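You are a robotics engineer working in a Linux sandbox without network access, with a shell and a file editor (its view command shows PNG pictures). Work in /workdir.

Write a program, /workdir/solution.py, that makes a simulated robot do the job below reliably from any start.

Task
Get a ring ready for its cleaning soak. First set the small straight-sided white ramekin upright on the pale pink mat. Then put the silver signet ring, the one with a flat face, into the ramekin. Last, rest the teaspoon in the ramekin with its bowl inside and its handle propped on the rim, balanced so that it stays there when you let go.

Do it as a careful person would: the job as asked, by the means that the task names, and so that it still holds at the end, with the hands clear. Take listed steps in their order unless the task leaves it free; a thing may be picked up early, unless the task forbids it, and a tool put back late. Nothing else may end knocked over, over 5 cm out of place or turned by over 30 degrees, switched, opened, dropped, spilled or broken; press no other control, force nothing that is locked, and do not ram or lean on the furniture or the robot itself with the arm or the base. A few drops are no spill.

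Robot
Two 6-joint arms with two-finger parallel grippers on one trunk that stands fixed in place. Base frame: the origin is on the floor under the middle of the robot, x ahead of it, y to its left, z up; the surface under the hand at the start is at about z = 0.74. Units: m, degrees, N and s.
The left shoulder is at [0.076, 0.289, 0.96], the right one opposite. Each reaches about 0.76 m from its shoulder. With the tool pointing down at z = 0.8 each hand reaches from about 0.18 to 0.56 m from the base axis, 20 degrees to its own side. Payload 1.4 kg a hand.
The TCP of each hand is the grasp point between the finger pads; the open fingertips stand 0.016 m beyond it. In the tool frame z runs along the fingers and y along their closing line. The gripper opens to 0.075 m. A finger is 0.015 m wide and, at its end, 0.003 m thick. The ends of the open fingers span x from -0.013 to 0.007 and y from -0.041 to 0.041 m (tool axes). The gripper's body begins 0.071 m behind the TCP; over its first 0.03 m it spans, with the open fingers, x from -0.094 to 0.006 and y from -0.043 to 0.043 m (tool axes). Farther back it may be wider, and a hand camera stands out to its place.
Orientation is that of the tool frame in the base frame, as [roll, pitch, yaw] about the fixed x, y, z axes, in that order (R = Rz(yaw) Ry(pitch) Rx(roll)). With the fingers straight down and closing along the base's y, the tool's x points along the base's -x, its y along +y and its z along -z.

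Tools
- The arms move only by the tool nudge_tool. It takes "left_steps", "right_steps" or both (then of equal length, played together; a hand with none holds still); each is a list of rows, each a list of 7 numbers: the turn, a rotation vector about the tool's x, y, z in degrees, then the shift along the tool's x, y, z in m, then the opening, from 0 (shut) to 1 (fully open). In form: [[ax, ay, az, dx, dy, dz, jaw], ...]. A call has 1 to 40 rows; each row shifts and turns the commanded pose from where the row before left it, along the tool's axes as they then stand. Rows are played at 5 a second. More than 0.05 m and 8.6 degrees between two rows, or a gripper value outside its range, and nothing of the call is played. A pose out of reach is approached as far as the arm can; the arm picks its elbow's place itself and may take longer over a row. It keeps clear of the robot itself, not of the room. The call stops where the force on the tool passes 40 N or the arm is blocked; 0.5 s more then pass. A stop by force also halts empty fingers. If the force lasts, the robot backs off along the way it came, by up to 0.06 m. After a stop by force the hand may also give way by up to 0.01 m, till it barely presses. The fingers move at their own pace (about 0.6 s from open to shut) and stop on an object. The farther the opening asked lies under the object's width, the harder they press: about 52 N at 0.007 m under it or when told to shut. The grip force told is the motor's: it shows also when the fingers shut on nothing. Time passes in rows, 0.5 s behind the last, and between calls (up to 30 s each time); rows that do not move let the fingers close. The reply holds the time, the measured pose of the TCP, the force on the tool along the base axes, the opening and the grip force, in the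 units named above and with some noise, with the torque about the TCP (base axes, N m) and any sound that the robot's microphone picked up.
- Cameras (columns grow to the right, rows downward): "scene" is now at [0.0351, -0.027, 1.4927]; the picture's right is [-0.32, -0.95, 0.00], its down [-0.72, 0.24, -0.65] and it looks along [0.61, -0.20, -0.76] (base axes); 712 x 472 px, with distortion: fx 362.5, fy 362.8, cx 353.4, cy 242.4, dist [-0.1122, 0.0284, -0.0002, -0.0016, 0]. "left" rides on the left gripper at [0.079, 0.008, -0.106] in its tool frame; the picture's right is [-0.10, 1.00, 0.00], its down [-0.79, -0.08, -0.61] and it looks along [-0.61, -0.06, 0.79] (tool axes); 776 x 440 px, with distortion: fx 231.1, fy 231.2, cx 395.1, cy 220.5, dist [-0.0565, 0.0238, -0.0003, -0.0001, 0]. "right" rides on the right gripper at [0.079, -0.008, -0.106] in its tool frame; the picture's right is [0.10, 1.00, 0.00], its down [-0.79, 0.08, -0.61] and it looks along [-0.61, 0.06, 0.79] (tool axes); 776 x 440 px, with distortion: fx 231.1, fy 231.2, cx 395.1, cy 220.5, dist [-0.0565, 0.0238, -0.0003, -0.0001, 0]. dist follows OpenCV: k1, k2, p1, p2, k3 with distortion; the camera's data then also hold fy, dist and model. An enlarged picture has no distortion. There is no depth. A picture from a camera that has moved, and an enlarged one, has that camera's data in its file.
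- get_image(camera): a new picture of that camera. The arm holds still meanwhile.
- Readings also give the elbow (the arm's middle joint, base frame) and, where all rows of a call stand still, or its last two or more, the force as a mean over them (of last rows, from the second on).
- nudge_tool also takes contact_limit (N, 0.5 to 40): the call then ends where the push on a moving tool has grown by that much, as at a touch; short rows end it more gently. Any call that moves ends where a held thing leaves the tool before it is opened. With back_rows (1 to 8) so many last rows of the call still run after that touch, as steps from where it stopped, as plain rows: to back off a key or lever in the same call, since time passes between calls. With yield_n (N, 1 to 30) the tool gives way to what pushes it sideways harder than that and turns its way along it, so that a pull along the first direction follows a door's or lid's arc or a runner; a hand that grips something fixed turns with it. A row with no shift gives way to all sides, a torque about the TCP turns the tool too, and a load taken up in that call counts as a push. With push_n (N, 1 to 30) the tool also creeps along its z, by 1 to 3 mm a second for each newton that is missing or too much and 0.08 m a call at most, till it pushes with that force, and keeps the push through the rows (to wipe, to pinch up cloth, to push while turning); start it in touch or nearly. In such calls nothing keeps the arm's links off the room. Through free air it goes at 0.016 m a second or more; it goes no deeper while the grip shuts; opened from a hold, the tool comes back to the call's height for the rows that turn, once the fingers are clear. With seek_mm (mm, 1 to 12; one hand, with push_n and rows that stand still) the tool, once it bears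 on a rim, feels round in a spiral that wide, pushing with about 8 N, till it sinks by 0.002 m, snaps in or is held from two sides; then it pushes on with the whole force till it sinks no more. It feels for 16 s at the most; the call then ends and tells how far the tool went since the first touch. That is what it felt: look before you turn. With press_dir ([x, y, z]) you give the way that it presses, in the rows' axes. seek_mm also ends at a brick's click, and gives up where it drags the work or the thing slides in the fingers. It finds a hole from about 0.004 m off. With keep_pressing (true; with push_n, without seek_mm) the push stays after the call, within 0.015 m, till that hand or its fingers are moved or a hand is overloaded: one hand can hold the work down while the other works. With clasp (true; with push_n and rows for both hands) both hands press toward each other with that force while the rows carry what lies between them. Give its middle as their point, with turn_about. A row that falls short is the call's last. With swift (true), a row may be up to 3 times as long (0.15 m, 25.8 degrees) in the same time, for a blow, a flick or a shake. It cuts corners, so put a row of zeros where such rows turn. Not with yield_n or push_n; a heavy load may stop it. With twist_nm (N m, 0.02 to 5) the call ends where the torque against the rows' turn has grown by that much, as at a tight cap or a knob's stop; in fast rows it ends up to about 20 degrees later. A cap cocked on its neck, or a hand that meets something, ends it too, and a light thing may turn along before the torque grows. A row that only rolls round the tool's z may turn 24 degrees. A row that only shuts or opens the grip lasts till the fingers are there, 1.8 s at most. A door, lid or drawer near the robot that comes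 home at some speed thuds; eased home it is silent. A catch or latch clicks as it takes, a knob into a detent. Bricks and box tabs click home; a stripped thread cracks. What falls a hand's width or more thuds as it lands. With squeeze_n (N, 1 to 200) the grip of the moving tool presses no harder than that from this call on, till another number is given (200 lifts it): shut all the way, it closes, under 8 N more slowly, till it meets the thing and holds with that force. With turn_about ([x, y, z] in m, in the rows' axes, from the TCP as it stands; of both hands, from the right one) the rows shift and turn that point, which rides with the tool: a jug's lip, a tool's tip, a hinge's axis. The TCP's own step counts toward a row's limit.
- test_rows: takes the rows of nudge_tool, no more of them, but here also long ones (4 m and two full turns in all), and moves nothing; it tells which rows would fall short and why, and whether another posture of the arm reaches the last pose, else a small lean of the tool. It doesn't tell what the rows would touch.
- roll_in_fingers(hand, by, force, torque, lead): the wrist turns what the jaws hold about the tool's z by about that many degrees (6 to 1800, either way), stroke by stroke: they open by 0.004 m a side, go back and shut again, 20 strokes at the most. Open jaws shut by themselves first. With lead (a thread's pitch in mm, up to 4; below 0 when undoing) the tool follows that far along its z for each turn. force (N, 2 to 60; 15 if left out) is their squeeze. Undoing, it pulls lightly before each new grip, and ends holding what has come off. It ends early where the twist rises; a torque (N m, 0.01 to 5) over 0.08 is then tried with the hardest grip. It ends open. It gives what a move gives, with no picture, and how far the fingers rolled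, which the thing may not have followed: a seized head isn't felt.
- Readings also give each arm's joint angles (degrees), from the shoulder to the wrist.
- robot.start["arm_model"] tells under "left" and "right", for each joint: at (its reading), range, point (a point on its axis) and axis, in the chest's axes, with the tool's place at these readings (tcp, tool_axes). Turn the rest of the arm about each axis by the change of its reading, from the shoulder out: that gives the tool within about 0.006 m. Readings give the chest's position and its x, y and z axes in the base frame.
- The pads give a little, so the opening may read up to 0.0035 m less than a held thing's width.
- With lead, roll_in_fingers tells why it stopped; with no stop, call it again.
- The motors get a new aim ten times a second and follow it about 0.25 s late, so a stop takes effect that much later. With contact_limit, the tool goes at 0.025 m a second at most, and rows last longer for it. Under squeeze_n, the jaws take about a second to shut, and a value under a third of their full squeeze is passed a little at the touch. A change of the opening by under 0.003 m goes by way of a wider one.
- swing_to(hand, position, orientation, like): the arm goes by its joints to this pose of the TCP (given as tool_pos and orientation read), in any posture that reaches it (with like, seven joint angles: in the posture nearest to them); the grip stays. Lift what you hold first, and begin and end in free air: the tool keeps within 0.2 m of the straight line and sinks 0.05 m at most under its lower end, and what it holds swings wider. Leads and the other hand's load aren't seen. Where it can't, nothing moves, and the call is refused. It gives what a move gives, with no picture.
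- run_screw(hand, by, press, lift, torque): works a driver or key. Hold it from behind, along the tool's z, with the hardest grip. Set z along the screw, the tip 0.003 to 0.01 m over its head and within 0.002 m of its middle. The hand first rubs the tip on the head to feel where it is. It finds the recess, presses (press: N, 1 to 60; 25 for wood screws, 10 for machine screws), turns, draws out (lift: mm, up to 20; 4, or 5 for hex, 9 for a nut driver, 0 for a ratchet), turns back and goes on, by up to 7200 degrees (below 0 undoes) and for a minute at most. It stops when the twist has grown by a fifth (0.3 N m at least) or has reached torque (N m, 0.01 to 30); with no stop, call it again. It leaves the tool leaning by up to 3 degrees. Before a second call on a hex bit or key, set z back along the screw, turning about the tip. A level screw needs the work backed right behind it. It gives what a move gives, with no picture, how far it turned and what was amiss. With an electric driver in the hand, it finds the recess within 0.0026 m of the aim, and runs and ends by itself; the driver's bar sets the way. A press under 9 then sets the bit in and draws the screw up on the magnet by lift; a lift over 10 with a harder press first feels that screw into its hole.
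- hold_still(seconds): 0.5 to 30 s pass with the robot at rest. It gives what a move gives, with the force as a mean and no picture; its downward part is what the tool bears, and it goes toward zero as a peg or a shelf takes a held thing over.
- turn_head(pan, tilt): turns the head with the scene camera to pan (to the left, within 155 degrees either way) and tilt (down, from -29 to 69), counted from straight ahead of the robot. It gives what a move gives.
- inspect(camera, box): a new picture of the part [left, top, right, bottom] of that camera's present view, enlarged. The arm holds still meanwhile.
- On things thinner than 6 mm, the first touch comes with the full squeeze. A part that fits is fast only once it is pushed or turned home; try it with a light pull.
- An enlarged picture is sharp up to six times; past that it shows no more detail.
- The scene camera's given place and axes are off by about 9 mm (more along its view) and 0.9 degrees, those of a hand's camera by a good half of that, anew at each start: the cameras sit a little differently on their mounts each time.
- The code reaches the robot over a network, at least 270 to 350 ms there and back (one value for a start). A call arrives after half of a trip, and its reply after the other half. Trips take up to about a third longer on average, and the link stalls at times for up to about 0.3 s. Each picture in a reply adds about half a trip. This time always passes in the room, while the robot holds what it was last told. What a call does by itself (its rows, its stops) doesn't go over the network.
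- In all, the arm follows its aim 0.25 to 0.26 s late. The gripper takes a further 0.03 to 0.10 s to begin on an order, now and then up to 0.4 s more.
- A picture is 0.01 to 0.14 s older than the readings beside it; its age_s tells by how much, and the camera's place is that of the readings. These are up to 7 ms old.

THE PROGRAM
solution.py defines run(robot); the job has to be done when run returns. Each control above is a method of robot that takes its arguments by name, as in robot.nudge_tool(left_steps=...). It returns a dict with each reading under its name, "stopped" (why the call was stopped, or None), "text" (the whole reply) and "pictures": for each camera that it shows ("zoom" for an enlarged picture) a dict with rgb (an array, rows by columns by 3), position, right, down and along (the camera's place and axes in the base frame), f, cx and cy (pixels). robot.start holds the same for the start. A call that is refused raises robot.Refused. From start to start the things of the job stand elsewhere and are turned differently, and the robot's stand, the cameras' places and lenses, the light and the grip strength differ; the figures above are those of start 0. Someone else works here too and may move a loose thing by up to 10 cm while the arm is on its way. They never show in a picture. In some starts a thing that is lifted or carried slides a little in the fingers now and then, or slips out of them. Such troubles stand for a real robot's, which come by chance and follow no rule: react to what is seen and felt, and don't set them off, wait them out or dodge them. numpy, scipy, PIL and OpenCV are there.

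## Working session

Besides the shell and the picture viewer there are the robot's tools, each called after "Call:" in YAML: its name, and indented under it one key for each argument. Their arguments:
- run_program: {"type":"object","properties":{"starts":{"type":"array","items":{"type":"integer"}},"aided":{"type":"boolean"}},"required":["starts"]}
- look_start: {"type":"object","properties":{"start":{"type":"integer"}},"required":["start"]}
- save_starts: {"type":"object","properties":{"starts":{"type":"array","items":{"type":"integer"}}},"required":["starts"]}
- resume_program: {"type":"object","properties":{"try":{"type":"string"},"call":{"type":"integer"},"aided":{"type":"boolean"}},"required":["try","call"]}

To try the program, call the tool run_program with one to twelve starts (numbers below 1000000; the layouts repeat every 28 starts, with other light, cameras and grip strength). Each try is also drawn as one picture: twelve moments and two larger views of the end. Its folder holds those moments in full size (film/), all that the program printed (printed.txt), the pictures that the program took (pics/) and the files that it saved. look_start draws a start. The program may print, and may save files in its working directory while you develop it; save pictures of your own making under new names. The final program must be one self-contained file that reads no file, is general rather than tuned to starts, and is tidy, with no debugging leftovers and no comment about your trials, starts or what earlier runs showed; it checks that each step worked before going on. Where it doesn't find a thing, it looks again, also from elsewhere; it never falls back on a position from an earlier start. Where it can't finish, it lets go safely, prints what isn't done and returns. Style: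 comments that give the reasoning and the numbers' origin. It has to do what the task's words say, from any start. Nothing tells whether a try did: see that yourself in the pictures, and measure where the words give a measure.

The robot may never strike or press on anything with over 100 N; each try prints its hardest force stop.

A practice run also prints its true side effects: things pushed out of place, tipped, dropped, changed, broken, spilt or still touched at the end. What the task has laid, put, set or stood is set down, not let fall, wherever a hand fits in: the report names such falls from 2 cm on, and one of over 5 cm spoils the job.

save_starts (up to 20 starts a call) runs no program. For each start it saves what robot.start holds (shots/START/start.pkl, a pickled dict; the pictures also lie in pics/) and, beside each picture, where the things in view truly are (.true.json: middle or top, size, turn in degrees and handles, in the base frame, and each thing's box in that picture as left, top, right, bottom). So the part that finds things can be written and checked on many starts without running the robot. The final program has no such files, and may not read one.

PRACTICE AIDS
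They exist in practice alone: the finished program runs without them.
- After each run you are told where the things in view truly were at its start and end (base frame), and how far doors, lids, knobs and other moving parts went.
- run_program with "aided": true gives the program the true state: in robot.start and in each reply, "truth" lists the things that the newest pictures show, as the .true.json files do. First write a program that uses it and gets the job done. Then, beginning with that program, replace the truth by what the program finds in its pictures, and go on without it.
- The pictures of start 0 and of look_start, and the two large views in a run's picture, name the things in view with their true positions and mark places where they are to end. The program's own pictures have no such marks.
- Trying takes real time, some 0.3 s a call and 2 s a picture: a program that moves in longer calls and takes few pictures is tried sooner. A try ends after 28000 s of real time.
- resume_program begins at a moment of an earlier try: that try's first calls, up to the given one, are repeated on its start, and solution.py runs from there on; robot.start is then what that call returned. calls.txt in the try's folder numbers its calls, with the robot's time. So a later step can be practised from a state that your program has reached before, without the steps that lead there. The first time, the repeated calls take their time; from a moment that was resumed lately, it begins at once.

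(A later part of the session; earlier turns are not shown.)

```bash
cd /workdir; cat src/c_arm.py src/d_bench.py
```

```text
# ---------------------------------------------------------------- arms

class Arm:
    """One arm. Its poses are true ones: the readings, corrected by shift and skew."""
    JOINTS = [0, 1, 3, 4, 5, 6]                 # of the seven readings; the third never moves

    def __init__(self, robot, side):
        self.robot, self.side = robot, side
        model = robot.start['arm_model'][side]
        chest, origin = np.array(robot.start['chest axes']).T, np.array(robot.start['chest position'])
        self.zero, self.limits = (np.array(model[key])[self.JOINTS] for key in ('at', 'range'))
        self.pivots = np.array(model['point'])[self.JOINTS] @ chest.T + origin
        self.hinges = np.array(model['axis'])[self.JOINTS] @ chest.T
        self.hinges /= np.linalg.norm(self.hinges, axis=1, keepdims=True)
        self.shoulder = self.pivots[0]
        self.tool_zero = Rotation.from_matrix(chest @ np.array(model['tool_axes']).T).as_matrix()
        self.tip_zero = chest @ model['tcp'] + origin + self.tool_zero @ TIP
        self.shift, self.skew = np.zeros(3), np.eye(3)
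        self.jaw, self.located = FULL_OPENING, False
        self.read(robot.start)
        self.aim = (self.tip, self.tool)
        # The camera's place and axes in the hand's frame, as told; calibrate() corrects the place.
        view, hand = View(robot.start['pictures'][side]), self.tool @ DOWN
        self.lens, self.lens_axes = (view.position - self.tip) @ hand, hand.T @ view.axes
        self.lens_error, self.calibrated = np.zeros(3), False
        self.calibrate(view)

    def read(self, reply):
        self.tool = Rotation.from_euler('xyz', reply[self.side + '_orientation'], degrees=True).as_matrix()
        self.tip = reply[self.side + '_tool_pos'] + self.tool @ TIP
        self.opening = reply[self.side + '_gripper_width']

    @property
    def pose(self):
        return self.unwind(as_pose(self.tip + self.shift, self.skew @ self.tool @ DOWN))

    def unwind(self, poses):
        """Poses with the heading counted from the way that the arm points, as the wrist turns."""
        poses = np.array(poses, float)
        outward = bearing(poses[..., :3] - self.shoulder)
        poses[..., 3] = outward + wrap(poses[..., 3] - outward)
        return poses

    def forward(self, angles):
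        """For rows of joint angles: the tips, the tool frames, and the joints' pivots and axes."""
        matrix, offset = np.tile(np.eye(3), (len(angles), 1, 1)), np.zeros((len(angles), 3))
        pivots, hinges = [], []
        for pivot, hinge, angle in zip(self.pivots, self.hinges, (angles - self.zero).T):
            pivots.append(matrix @ pivot + offset)
            hinges.append(matrix @ hinge)
            matrix = matrix @ turn(np.outer(angle, hinge))
            offset = pivots[-1] - matrix @ pivot
        return (matrix @ self.tip_zero + offset, matrix @ self.tool_zero,
                np.stack(pivots, 1), np.stack(hinges, 1))

    def inverse(self, poses):
        """Joint angles for rows of poses, and by how much each pose is missed.

        Damped least squares, led there from the first posture so that elbow and wrist never flip.
        A radian of error counts as 0.2 m, the length of the hand.
        """
        angles, home = np.tile(self.zero, (len(poses), 1)), np.r_[self.tip_zero, 0, 0, 0]
        for share in np.minimum(np.arange(1, 21) / 10, 1):
            goal = home + (self.unwind(poses) - home) * share
            tips, tools, pivots, hinges = self.forward(angles)
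            twist = turn_vector(self.skew.T @ frame(goal) @ DOWN @ tools.swapaxes(1, 2))
            error = np.hstack([goal[:, :3] - self.shift - tips, 0.2 * np.radians(twist)])
            effect = np.concatenate([np.cross(hinges, tips[:, None] - pivots), 0.2 * hinges], 2)
            step = np.linalg.solve(effect @ effect.swapaxes(1, 2) + 2e-4 * np.eye(6), effect @ error[..., None])
            angles = np.clip(angles + np.clip(np.degrees(step[..., 0]), -20, 20), *self.limits.T)
        return angles, np.linalg.norm(error, axis=1)

    def play(self, rows, **options):
        rows = [[*map(float, row), min(1.0, self.jaw / FULL_OPENING)] for row in rows]
        reply = self.robot.nudge_tool(**{self.side + '_steps': rows}, **options)
        self.read(reply)
        if reply['stopped']:
            self.aim = (self.tip, self.tool)    # a stop makes the measured pose the commanded one
            raise Setback(f"the {self.side} arm stopped: {reply['stopped']}")

    def grip(self, opening, **options):
        self.jaw = opening
        self.play([np.zeros(6)], **options)

    def move(self, *goals, step=0.02):
        """Go through the poses in straight lines, by at most step and 6 degrees a row."""
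        path = [self.pose]
        for goal in self.unwind(goals):
            way = goal - path[-1]
            count = int(np.ceil(max(np.linalg.norm(way[:3]) / step, np.abs(way[3:]).sum() / 6, 1)))
            path += list(path[-1] + np.outer(np.arange(1, count + 1) / count, way))
        path = np.array(path)

        # Friction leaves each joint behind its aim, by the angles below as measured on
        # slow sweeps; the shoulder's grows with its load. Aiming that much further in the
        # way that each joint last turned cuts the error at rest from about 10 mm to 2.
        angles = self.inverse(path)[0]
        lag = np.tile([0.22, 0.25, 0.33, 0.35, 0.33, 0.28], (len(path), 1))
        lag[:, 1] += 0.85 * np.abs(np.sin(np.radians(angles[:, 1])))
        sense = np.zeros_like(angles)
        for k in range(1, len(path)):
            sense[k] = np.clip(sense[k - 1] + (angles[k] - angles[k - 1]) / 0.15, -1, 1)
        plain, ahead = self.forward(angles), self.forward(angles + sense * lag)
        tips = path[:, :3] - self.shift + ahead[0] - plain[0]
        tools = ahead[1] @ plain[1].swapaxes(1, 2) @ self.skew.T @ frame(path) @ DOWN

        rows = []
        for tip, tool in zip(tips[1:], tools[1:]):
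            last_tip, last_tool = self.aim
            rows.append(np.r_[turn_vector(last_tool.T @ tool),
                              (tip - tool @ TIP - last_tip + last_tool @ TIP) @ last_tool])
            self.aim = (tip, tool)
        for first in range(0, len(rows), 40):
            self.play(rows[first:first + 40])

    def calibrate(self, view):
        """Find where the camera truly sits, from the dark fingers' outline in its picture."""
        pieces = []
        for finger, sense in zip(finger_corners(self.opening), (-1, 1)):
            # Down the outer front edge, across the tip, and up the inner back edge.
            corners = np.r_[finger[3::-1, 1], finger[0, :1], finger[:2, 2]][::sense]
            pieces += [edges(corners, 0.001)] + 3 * [edges(finger[0, 1::-1][::sense], 0.0008)]
        outline = np.concatenate(pieces)
        brightness = np.log(cv2.GaussianBlur(view.rgb.max(2), (0, 0), 0.7) + 60)
        error, fitting = fit_edges(brightness, lambda x: view.project(outline, self.lens + x, self.lens_axes),
                                   np.full(3, 0.02), (18, 10, 5, 2),
                                   lambda finger, around: around - finger > 0.3)
        if fitting > 0.6 * len(outline):
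            self.lens_error, self.calibrated = error, True

    def locate(self, view, mats):
        """Correct the arm's readings, and the camera of its picture, by the mats in that picture."""
        hand = view.axes @ self.lens_axes.T
        tip, lens = view.position - hand @ self.lens, self.lens + self.lens_error

        def scene(x):
            true_hand = turn(x[3:]) @ self.skew @ hand
            return tip + self.shift + x[:3] + true_hand @ lens, true_hand @ self.lens_axes, mats

        # The first fit meets the whole error of the readings, later ones its change with posture.
        if self.located:
            change, fitting = fit_mats(view, scene, [0.005] * 3 + [1.5] * 3, (20, 10, 4, 2))
        else:
            change, fitting = fit_mats(view, scene, [0.02] * 3 + [5] * 3, (40, 25, 10, 4, 2))
        if fitting < 20:
            change = np.zeros(6)
        view.position, view.axes, _ = scene(change)
        self.shift, self.skew = self.shift + change[:3], turn(change[3:]) @ self.skew
        self.located = self.located or fitting > 60

    def look(self, mats):
        """A located picture of the hand's camera."""
        view = View(self.robot.get_image(camera=self.side)['pictures'][self.side])
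        if not self.calibrated and self.opening > 0.04:
            self.calibrate(view)
        self.locate(view, mats)
        for finger in view.project(finger_corners(self.opening), self.lens + self.lens_error, self.lens_axes):
            for piece in np.concatenate([finger[:-1], finger[1:]], 1):
                cv2.fillConvexPoly(view.clear, cv2.convexHull(np.rint(piece).astype(np.int32)), 0)
        return view


# ---------------------------------------------------------------- the bench

class Bench:
    """What the head camera shows at one time: the mats, the clutter, and close-ups on demand."""
    PIXEL, HALF, CENTRE = 0.002, 0.7, np.array([0.3, 0.0])      # the maps cover both arms' reach

    def __init__(self, robot):
        self.robot, self.tiles = robot, {}
        self.view = view = View(robot.get_image(camera='scene')['pictures']['scene'])
        self.told_axes, rough = view.axes, guess_mats(view)

        # The mats' known sizes also tell the camera's height and slant. What is left of its
        # error only shifts the whole bench, and the arms' own corrections take that up.
        def scene(x):
            mats = rough.copy()
            mats[:, [0, 1, 3]] += x[:6].reshape(2, 3)
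            return view.position + [0, 0, x[6]], turn([x[7], x[8], 0]) @ self.told_axes, mats

        change, fitting = fit_mats(view, scene, [0.05, 0.05, 10] * 2 + [0.03, 3, 3], (10, 5, 3, 2))
        view.position, view.axes, self.mats = scene(change)
        self.trusted = fitting > 240            # of 400 points; one mat alone gives at most 200
        self.map_clutter()

    def map_clutter(self):
        """Map the low things on the mats (rulers, small parts) and the high ones round them."""
        self.points = square(self.CENTRE, self.HALF, self.PIXEL, MAT)
        warmth = self.view.resample(self.view.warmth(), self.points, np.nan)
        beyond = np.array([beyond_mat(*pair, self.points) for pair in zip(self.mats, MAT_SIZES)])
        self.on_mat = beyond.min(0) < 0.006
        odd = np.isnan(warmth)
        for on_it in beyond < -0.005:
            odd |= on_it & (np.abs(warmth - np.median(warmth[on_it & ~odd])) > 0.12)
        rgb = cv2.GaussianBlur(self.view.resample(self.view.rgb, self.points, 0), (0, 0), 0.7)
        self.low = self.on_mat & (odd | (np.hypot(*np.gradient(np.log(rgb.sum(2) + 60))) > 0.03))
        # Wood has grain and seams of its own, so on it only a loss of yellow counts: clear
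        # boxes and brown stands keep about half of it, the palest planks three quarters.
        yellow = rgb[..., :2].mean(2) - rgb[..., 2]
        dull = (yellow < 0.68 * np.median(yellow[~self.on_mat & (beyond.min(0) < 0.03)])).astype(np.uint8)
        self.high = ~self.on_mat & (cv2.morphologyEx(dull, cv2.MORPH_OPEN, np.ones((3, 3))) > 0)

    def clearances(self, outline, ramekin):
        """Functions that tell how far points are from any clutter, and from high clutter.

        The thing with this outline is left out, and a ramekin counts as high.
        """
        own = np.zeros_like(self.low)
        own[self.index(outline)] = True
        others = distance_transform_edt(~own) * self.PIXEL > 0.011
        high = self.high & others
        if ramekin is not None:
            high |= apart(self.points, ramekin) < RIM_OUTSIDE
        rooms = [distance_transform_edt(~taken) * self.PIXEL for taken in (high | self.low & others, high)]
        return [lambda points, room=room: room[self.index(points)] for room in rooms]

    def index(self, points):
        index = np.rint((points[..., :2] - self.points[0, 0, :2]) / self.PIXEL).astype(int)
        return tuple(np.moveaxis(np.clip(index, 0, len(self.points) - 1), -1, 0))

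    def off_mats(self, points):
        return np.min([beyond_mat(*pair, points) for pair in zip(self.mats, MAT_SIZES)], 0)

    def level(self, point):
        return MAT if self.off_mats(point[:3]) < 0 else TABLE

    def close_up(self, spot, times):
        """An enlarged picture round a spot."""
        key = (*np.round(spot[:2], 3), times)
        if key not in self.tiles:
            whole = np.array(self.view.rgb.shape[1::-1])
            size = whole // times
            corner = np.clip(self.view.project(spot[:3]) - size / 2, 0, whole - size).astype(int)
            box = np.r_[corner, corner + size].tolist()
            view = View(self.robot.inspect(camera='scene', box=box)['pictures']['zoom'])
            view.position, view.axes = self.view.position, self.view.axes @ self.told_axes.T @ view.axes
            self.tiles[key] = view
        return self.tiles[key]

    def spots(self):
        """Middles of threefold close-ups, about 0.5 by 0.35 m each, on and round the mats."""
        spots = place(self.mats[0], grid([0, -0.34, 0.34], [0, -0.21, 0.21], 0))
        return spots[(spots[:, 0] > 0.1) & (np.hypot(spots[:, 0], spots[:, 1]) > 0.25)]
```

```bash
cd /workdir; cat src/e_job.py
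```

```text
# ---------------------------------------------------------------- the things

def holds_with_costs(holds, tilt):
    """Hand poses in a thing's frame, with a seventh column that favours this tilt and no lean."""
    return np.c_[holds, np.abs(holds[:, 4] - tilt) / 15 + np.abs(holds[:, 5]) / 12]


def on_the_surface(holds):
    """Lift holds so that the lowest corner of the slanted fingertips just meets the surface."""
    holds[:, 2] = -place(holds * [0, 0, 0, 1, 1, 1], finger_corners(0.005)[:, 0])[..., 2].min((1, 2))
    return holds


# The ramekin is as wide as the open jaws, so its wall is pinched, 21 mm deep. At 20 degrees
# of tilt the slanting finger is even about the vertical, and fits a round cup best.
RIM_HOLDS = compose(grid(0, 0, 0, range(0, 360, 15), 0, 0)[:, None],
                    grid(0, [-0.033, 0.033], 0.014, 0, [12, 20, 28], 0)).reshape(-1, 6)
RING_HOLDS = on_the_surface(grid(0, 0, 0, range(0, 360, 15), [5, 10, 15, 20, 25], 0))
# To be fetched, the spoon is taken where its handle arches highest, from either end and with
# as much slant as the reach needs. To be propped, it is taken far enough back for the fingers
# to stay outside the rim, and with its bowl toward the camera.
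NECK_HOLDS = on_the_surface(grid(0.050, 0, 0, [0, 180], range(-20, 41, 5), range(-30, 31, 6)))
HANDLE_HOLDS = on_the_surface(grid(0.072, 0, 0, 0, [-5, 0, 5, 10, 15], 0))

# holds: for the step itself; fetch_holds: for bringing it within the other arm's reach
# opening: of the jaws on the way down; widths: what they may read on it; squeeze: N
# top: its height where it is gripped; lift: how high it is carried over the mats
Thing = namedtuple('Thing', 'name shape holds fetch_holds opening widths squeeze top lift')
RAMEKIN = Thing('ramekin', RAMEKIN_SHAPE, holds_with_costs(RIM_HOLDS, 20), holds_with_costs(RIM_HOLDS, 20),
                0.030, (0.003, 0.015), 50, RIM, 0.020)
RING = Thing('ring', RING_SHAPE, holds_with_costs(RING_HOLDS, 15), holds_with_costs(RING_HOLDS, 10),
             0.042, (0.018, 0.032), 25, 0.008, 0.018)
SPOON = Thing('spoon', SPOON_SHAPE, holds_with_costs(HANDLE_HOLDS, 0), holds_with_costs(NECK_HOLDS, 10),
              0.026, (0.002, 0.012), 40, 0.012, 0.018)

# The propped spoon in the ramekin's frame. Its bowl's tip is on the floor at the wall, as
# far from the handle's side as it can be, which keeps its weight inside the rim.
PROPPED = np.array([-0.006, 0, FLOOR + 0.0045, 0, 22, 0])
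# A spoon that has tipped over the rim, with its handle's end on the mat.
TIPPED = np.array([0.000, 0, 0.044, 0, -22, 0])

FOUND, CONFIRMED = 0.55, 0.42       # scores: things reach 0.65 to 0.85, clutter stays under 0.5
IMPOSSIBLE = 100                    # a cost
PRESS = 0.004                       # aiming this far into a surface presses the soft arm on it with 3 to 5 N
HIGH_LIFT = 0.043                   # clears the ramekin and the bead boxes, yet keeps any fall under 5 cm
TRAVEL_HEIGHT, PARK_HEIGHT = 0.92, 0.955
# Ways to survey: the bearings at which the left and right arm are parked, and the head's
# pan beside the mats. The right arm stays turned inward, away from the tall stands beside it.
VIEWPOINTS = [(60, 20, 0), (100, 40, 15), (10, 20, -15)]


def outline_of(thing, pose):
    return place(pose, np.concatenate([part[::2, 0] for part, _ in thing.shape.parts]))


class Planner:
    """Chooses the arm, the hold and the exact goal for moving one thing."""

    def __init__(self, arms, bench, thing, pose, ramekin):
        self.arms, self.bench, self.thing, self.pose = arms, bench, thing, pose
        self.room, self.high_room = bench.clearances(outline_of(thing, pose), None if thing is RAMEKIN else ramekin)

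    def effort(self, arm, hands):
        """The cost of hand poses: strain on the arm, and nearness to clutter."""
        shape, hands = hands.shape[:-1], hands.reshape(-1, 6)
        angles, miss = arm.inverse(hands)
        leeway = np.minimum(angles - arm.limits[:, 0], arm.limits[:, 1] - angles).min(1)
        corners = finger_corners(self.thing.opening)
        tips, body = place(hands, corners[:, 0].reshape(-1, 3)), place(hands, np.r_[corners[:, 1:].reshape(-1, 3), CAMERA_BOX])
        height = body[..., 2] - TABLE
        # An almost straight elbow leaves nothing for corrections. The plate under the robot's
        # shoulders reaches to x = 0.17 at a height of 0.87 to 0.89.
        barred = ((miss > 0.001) | (leeway < 4) | (angles[:, 2] < 22) | (height[:, 8:] < 0.004).any(1)
                  | ((body[..., 0] < 0.18) & (body[..., 2] < 0.91)).any(1))
        cost = IMPOSSIBLE * barred + np.maximum(45 - angles[:, 2], 0) / 12 + (angles[:, 5] / 100) ** 2
        cost += 4 * np.maximum(1 - self.room(tips) / 0.008, 0).max(1) * (hands[:, 2] < MAT + 0.01)
        cost += (np.where(height < 0.048, 8, 0.5) * np.maximum(1 - self.high_room(body) / 0.012, 0)).max(1)
        return cost.reshape(shape)

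    def crowding(self, poses):
        """The cost of laying the thing at these poses: it wants 25 mm of bare mat all round."""
        outlines = outline_of(self.thing, poses)
        return (3 * np.maximum(1 - self.room(outlines).min(-1) / 0.025, 0)
                + 6 * (self.bench.off_mats(outlines).max(-1) > 0))

    def route(self, holds, goals, goal_costs):
        """The cheapest (arm, hold, goal), or None."""
        best, least = None, IMPOSSIBLE
        for arm in self.arms:
            costs = holds[:, 6] + self.effort(arm, compose(self.pose, holds[:, :6]))
            good = np.argsort(costs)[:min(30, (costs < IMPOSSIBLE).sum())]
            if len(good):
                total = costs[good, None] + goal_costs + self.effort(arm, compose(goals, holds[good, None, :6]))
                i, j = np.unravel_index(total.argmin(), total.shape)
                if total[i, j] < least:
                    best, least = (arm, holds[good[i], :6], goals[j]), total[i, j]
        return best

    def lay_aside(self, destination):
        """A route to a bare spot from which the arm nearer the destination can do the step."""
        finisher = min(self.arms, key=lambda arm: apart(arm.shoulder, destination))
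        spots = square(destination, 0.4, 0.02, MAT).reshape(-1, 3)
        spots = spots[(self.bench.off_mats(spots) < -0.02) & (self.room(spots) > 0.015)
                      & (apart(spots, finisher.shoulder) < 0.52) & (apart(spots, destination) > 0.1)]
        poses = (np.c_[spots, 0 * spots][:, None] + grid(0, 0, 0, range(0, 360, 20), 0, 0)).reshape(-1, 6)
        fetcher = min(self.arms, key=lambda arm: apart(arm.shoulder, self.pose))
        costs = self.crowding(poses) + 10 * np.maximum(apart(poses, fetcher.shoulder) - 0.5, 0)
        keep = np.argsort(costs)[:1500]
        hold = self.thing.holds[self.thing.holds[:, 6].argmin(), :6]
        poses, costs = poses[keep], costs[keep] + self.effort(finisher, compose(poses[keep], hold))
        keep = np.argsort(costs)[:120]
        return self.route(self.thing.fetch_holds, poses[keep], costs[keep]) if len(keep) else None

    def carry_path(self, start, end, hold):
        """Hand poses from start to end that keep the thing low, so that a slip does no harm."""
        hands = np.linspace(start, end, 3 + int(apart(start, end) / 0.02))
        outlines = outline_of(self.thing, compose(hands, invert(hold)))
        near = (self.high_room(outlines).min(1) < 0.03) | (self.high_room(hands) < 0.05)
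        hands[:, 2] += np.where(maximum_filter(near, 3), HIGH_LIFT, self.thing.lift)
        return hands


# ---------------------------------------------------------------- the job

class Job:
    def __init__(self, robot):
        self.robot = robot
        self.arms = [Arm(robot, side) for side in ('left', 'right')]
        self.parked = {}                # the bearing at which each resting arm stands
        self.viewpoint, self.pan, self.head = 0, 0.0, None
        self.last_seen, self.mistaken = {}, []
        self.bench, self.ring_inside = None, False
        self.undone = ['the ramekin is not on the pink mat', 'the ring is not in the ramekin',
                       'the spoon is not propped in the ramekin']

    # ---- looking

    def park(self, arm):
        """Fold an arm up beside its shoulder, out of the head camera's sight of the mats."""
        angle = VIEWPOINTS[self.viewpoint][self.arms.index(arm)]
        if self.parked.get(arm.side) == angle:
            return
        start = arm.pose
        ends = [np.r_[arm.shoulder[:2] + 0.125 * np.array([np.cos(a), np.sin(a)]), PARK_HEIGHT, np.degrees(a), 0, 0]
                for a in np.radians(np.linspace(np.clip(bearing(start[:3] - arm.shoulder), 10, 100), angle, 3))]
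        arm.jaw = 0.02
        arm.move(*([self.over(arm, start)] if start[2] < TRAVEL_HEIGHT else []), *ends, step=0.035)
        self.parked[arm.side] = angle

    @staticmethod
    def over(arm, hand):
        """A pose at travel height on the way between the park and a pose at the bench."""
        inward = min(0.3, max(0, 1 - 0.36 / apart(hand, arm.shoulder)))
        outward = bearing(hand[:3] - arm.shoulder)
        return np.r_[hand[:2] + inward * (arm.shoulder - hand[:3])[:2], TRAVEL_HEIGHT,
                     (outward + arm.unwind(hand)[3]) / 2, hand[4:] / 2]

    def survey(self):
        for arm in self.arms:
            self.park(arm)
        for side_glance in (0, 0, 35, -35):
            head = self.pan + VIEWPOINTS[self.viewpoint][2] + side_glance
            if head != self.head:
                self.robot.turn_head(pan=float(head), tilt=62)      # takes in the bench from x = 0.1 on
                self.head = head
            bench = Bench(self.robot)
            if bench.trusted:
                break
            self.pan = float(np.clip(bearing(bench.mats[:, :2].mean(0)), -60, 60))
        else:
            raise Setback('the mats are not to be seen')
        self.bench = bench
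        for arm in self.arms:
            if not arm.located:
                arm.locate(View(self.robot.start['pictures'][arm.side]), bench.mats)

    def search(self, thing, view, spot, half):
        """The pose of a thing that lies flat near the spot in this picture, or None."""
        chart = Chart(view, spot, half, MAT + thing.shape.level)
        for pose, score in chart.anywhere(thing.shape, lambda points: self.bench.off_mats(points) < 0.32):
            doubts = sum(name == thing.name and apart(pose, other) < 0.006 for name, other in self.mistaken)
            if score > FOUND and doubts < 2:
                pose[2] = self.bench.level(pose)
                return chart.near(thing.shape, pose, 0.0045)[0]
        return None

    def find(self, thing):
        """Search the head camera's close-ups, the nearest to where the thing last was first."""
        spots = self.bench.spots()
        hint = self.last_seen.get(thing.name, self.bench.mats[0])
        for spot in spots[np.argsort(apart(spots, hint) - 0.01 * np.hypot(spots[:, 0], spots[:, 1]))]:
            pose = self.search(thing, self.bench.close_up(spot, 3), spot, 0.26)
            if pose is not None:
                self.last_seen[thing.name] = pose
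                return pose
        return None

    def look_down(self, spot):
        """A picture from the nearer hand, held high enough to clear everything on the mats."""
        arm = min(self.arms, key=lambda arm: apart(arm.shoulder, spot))
        outward = (spot[:2] - arm.shoulder[:2]) / apart(spot, arm.shoulder)
        at = arm.shoulder[:2] + outward * min(apart(spot, arm.shoulder) + 0.05, 0.44)
        try:
            self.reach(arm, np.r_[at, 0.86, bearing(outward), 0, 0], FULL_OPENING)
            return arm.look(self.bench.mats)
        finally:
            self.park(arm)

    def find_hard(self, thing):
        """As find, and then with the hands' cameras. Failing that, the next survey is from elsewhere."""
        pose = self.find(thing)
        for spot in [self.last_seen.get(thing.name, self.bench.mats[0]), *self.bench.mats]:
            if pose is None:
                pose = self.search(thing, self.look_down(spot), spot, 0.24)
        if pose is None:
            self.viewpoint = (self.viewpoint + 1) % len(VIEWPOINTS)
            raise Setback(f'the {thing.name} is not to be seen')
        return pose

    @staticmethod
    def ring_in(view, ramekin):
        chart = Chart(view, ramekin, 0.08, ramekin[2] + FLOOR)
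        pose, score = chart.near(RING_SHAPE, raised(ramekin, FLOOR), 0.0195, ramekin)
        return score > FOUND and apart(pose, ramekin) < FLOOR_RADIUS - 0.008

    @staticmethod
    def spoon_at(view, ramekin):
        """The pose of a spoon that leans on the ramekin, inward or outward, or None."""
        chart, fits = Chart(view, ramekin, 0.2, ramekin[2] + RIM), []
        headings = ramekin + grid(0, 0, 0, range(0, 360, 3), 0, 0)[:, None]
        for usual, slides in ((PROPPED, np.arange(-0.002, 0.015, 0.002)), (TIPPED, np.arange(-0.006, 0.03, 0.002))):
            poses = compose(headings, usual + grid(slides, np.arange(-0.012, 0.013, 0.002), 0, 0, 0, 0))
            fits.append(chart.refine(SPOON_SHAPE, poses.reshape(-1, 6), ramekin))
        pose, score = max(fits, key=lambda fit: fit[1])
        return pose if score > CONFIRMED else None

    def confirm(self, view, thing, pose, reach):
        """The pose of a thing that should be within reach of this one, by its parts in sight."""
        chart = Chart(view, pose, 0.15, pose[2] + thing.shape.level)
        parts = [part for part in thing.shape.parts if chart.seen[chart.trace(place(pose, part[0]))[0]].mean() > 0.4]
        if parts:
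            pose, score = chart.near(thing.shape._replace(parts=parts), pose, reach)
            if score < CONFIRMED:
                raise Setback(f'the {thing.name} is not where it was')
        return pose

    # ---- handling

    def reach(self, arm, hand, opening):
        self.parked.pop(arm.side, None)
        arm.jaw = opening
        arm.move(self.over(arm, hand), hand, step=0.03)

    @staticmethod
    def check_grip(arm, thing):
        if not thing.widths[0] < arm.opening < thing.widths[1]:
            raise Setback(f'the {thing.name} is not in the fingers')

    def pick_up(self, arm, thing, pose, hold):
        """Close in on the thing with a look from two heights, and grip it. Returns its pose."""
        def above(gap):
            return raised(compose(pose, hold), thing.top - hold[2] + gap)

        self.reach(arm, above(0.05), FULL_OPENING)
        try:
            pose = self.confirm(arm.look(self.bench.mats), thing, pose, 0.015)
        except Setback:
            self.mistaken.append((thing.name, pose))
            raise
        arm.jaw = thing.opening
        arm.move(above(0.035), above(0.015), step=0.012)
        pose = self.confirm(arm.look(self.bench.mats), thing, pose, 0.0045)
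        # Ring and spoon are only some millimetres high, so the fingertips go right down on the surface.
        grip = compose(pose, hold)
        arm.move(above(0.004), raised(grip, 0 if thing is RAMEKIN else -PRESS), step=0.007)
        if arm.pose[2] > grip[2] + 0.006 + thing.opening / 2 * abs(np.sin(np.radians(grip[5]))):
            raise Setback(f'the fingers came down on something beside the {thing.name}')
        arm.grip(0, squeeze_n=thing.squeeze)
        self.check_grip(arm, thing)
        return pose

    def carry(self, arm, planner, hold, goal):
        path = planner.carry_path(arm.pose, arm.unwind(compose(goal, hold)), hold)
        arm.move(*path)
        self.check_grip(arm, planner.thing)

    def set_down(self, arm, thing, hold, goal):
        arm.look(self.bench.mats)
        hand = compose(goal, hold)
        arm.move(raised(hand, 0.006), raised(hand, -PRESS), step=0.005)
        arm.grip(thing.opening)

    def put_inside(self, arm, thing, hold, goal, ramekin):
        """Lower the ring or the spoon into the ramekin, as the hand's camera sees it, and let go."""
        view = arm.look(self.bench.mats)
        goal = goal + self.confirm(view, RAMEKIN, ramekin, 0.015) - ramekin
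        if thing is RING:
            hand = compose(goal, hold)
            arm.move(raised(hand, RIM), raised(hand, 0.003), step=0.007)
            # The thickening fingers almost fill the ramekin, so they open by 2.5 mm a side only.
            arm.grip(arm.opening + 0.007)
            return
        # The spoon may have slid or turned in the fingers: its bowl tells how it is held now.
        held = compose(arm.pose, invert(hold))
        hold = compose(invert(self.confirm(view, SPOON._replace(shape=BOWL_SHAPE), held, 0.0075)), arm.pose)
        # The bowl goes down clear of the wall, and is then pushed up to it.
        hand = compose(goal, hold)
        forward = frame(goal * [0, 0, 0, 1, 0, 0])[:, 0]
        clear, home = (hand + np.r_[slide * forward, 0, 0, 0] for slide in (0.008, -0.002))
        arm.move(raised(clear, RIM), raised(clear, 0.007), raised(home, 0.002), raised(home, -0.002), step=0.005)
        arm.grip(thing.opening)

    def withdraw(self, arm, thing):
        """Let go of whatever may still be between the fingers, and rise straight up."""
        if arm.jaw == 0:
            arm.grip(thing.opening)
        hand = arm.pose
        if hand[2] < MAT + 0.07:
            arm.move(raised(hand, 0.01), raised(hand, MAT + 0.075 - hand[2]), step=0.012)

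    def transfer(self, thing, pose, goals, ramekin):
        """Take a thing to one of the goals, or else within reach of the arm that can."""
        planner = Planner(self.arms, self.bench, thing, pose, ramekin)
        direct = goals is not None and planner.route(thing.holds, goals, 0)
        route = direct or planner.lay_aside(ramekin if goals is None else goals[0])
        if not route:
            self.viewpoint = (self.viewpoint + 1) % len(VIEWPOINTS)
            raise Setback(f'no arm can get at the {thing.name}')
        arm, hold, goal = route
        try:
            pose = self.pick_up(arm, thing, pose, hold)
            self.last_seen[thing.name] = goal
            try:
                self.carry(arm, planner, hold, goal)
                if direct and thing is not RAMEKIN:
                    self.put_inside(arm, thing, hold, goal, ramekin)
                else:
                    self.set_down(arm, thing, hold, goal)
            except Setback:
                if arm.jaw == 0 and arm.opening > thing.widths[0]:      # still held: back where it lay
                    self.carry(arm, planner, hold, pose)
                    self.set_down(arm, thing, hold, pose)
                raise
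        finally:
            self.withdraw(arm, thing)

    # ---- deciding

    def place_for_ramekin(self, pose):
        """The barest place near the middle of the pink mat, a little toward the other mat if free."""
        blue, pink = self.bench.mats
        steps = np.arange(-0.04, 0.041, 0.01)
        places = np.r_[pink[:3], 0, 0, 0] + grid(steps, steps, 0, 0, 0, 0)
        wished = pink + 0.025 * (blue - pink) / apart(blue, pink)
        crowding = Planner(self.arms, self.bench, RAMEKIN, pose, None).crowding(places)
        return places[(crowding + 30 * apart(places, wished)).argmin()]

    def next_step(self):
        """Survey the bench and do the first step that is not done. True once all are."""
        self.survey()
        all_ways = grid(0, 0, 0, range(0, 360, 15), 0, 0)
        ramekin = self.find_hard(RAMEKIN)
        on_mat = beyond_mat(self.bench.mats[1], MAT_SIZES[1], ramekin[:3]) < -RIM_OUTSIDE - 0.03
        leaning = None
        if on_mat or self.ring_inside:
            view = self.bench.close_up(ramekin, 4)
            leaning = self.spoon_at(view, ramekin)
            # The spoon's bowl may hide a ring that has been seen in there.
            self.ring_inside = self.ring_in(view, ramekin) or (self.ring_inside and leaning is not None)
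        propped = leaning is not None and leaning[4] > 0
        done = [on_mat, self.ring_inside, propped]
        self.undone = [text for text, ok in zip(['the ramekin is not on the pink mat', 'the ring is not in the ramekin',
                                                 'the spoon is not propped in the ramekin'], done) if not ok]
        if all(done):
            return True
        if leaning is not None:
            self.transfer(SPOON, leaning, None, ramekin)
        elif not on_mat:
            self.transfer(RAMEKIN, ramekin, self.place_for_ramekin(ramekin) + all_ways, ramekin)
        elif not self.ring_inside:
            ring = self.find_hard(RING)
            if apart(ring, ramekin) > RIM_INSIDE:
                self.transfer(RING, ring, raised(ramekin, FLOOR) + all_ways, ramekin)
            else:
                self.ring_inside = True
        else:
            self.transfer(SPOON, self.find_hard(SPOON), compose(ramekin + all_ways, PROPPED), ramekin)
        return False


def run(robot):
    job = Job(robot)
    for _ in range(20):                 # six rounds do when nothing goes wrong
        try:
            if job.next_step():
                print('Done: the ramekin is on the pink mat, with the ring in it and the spoon propped on its rim.')
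                return
        except (Setback, robot.Refused) as trouble:
            print(f'Looking again, as {trouble}.')
    print('Not finished: ' + '; '.join(job.undone) + '.')
```

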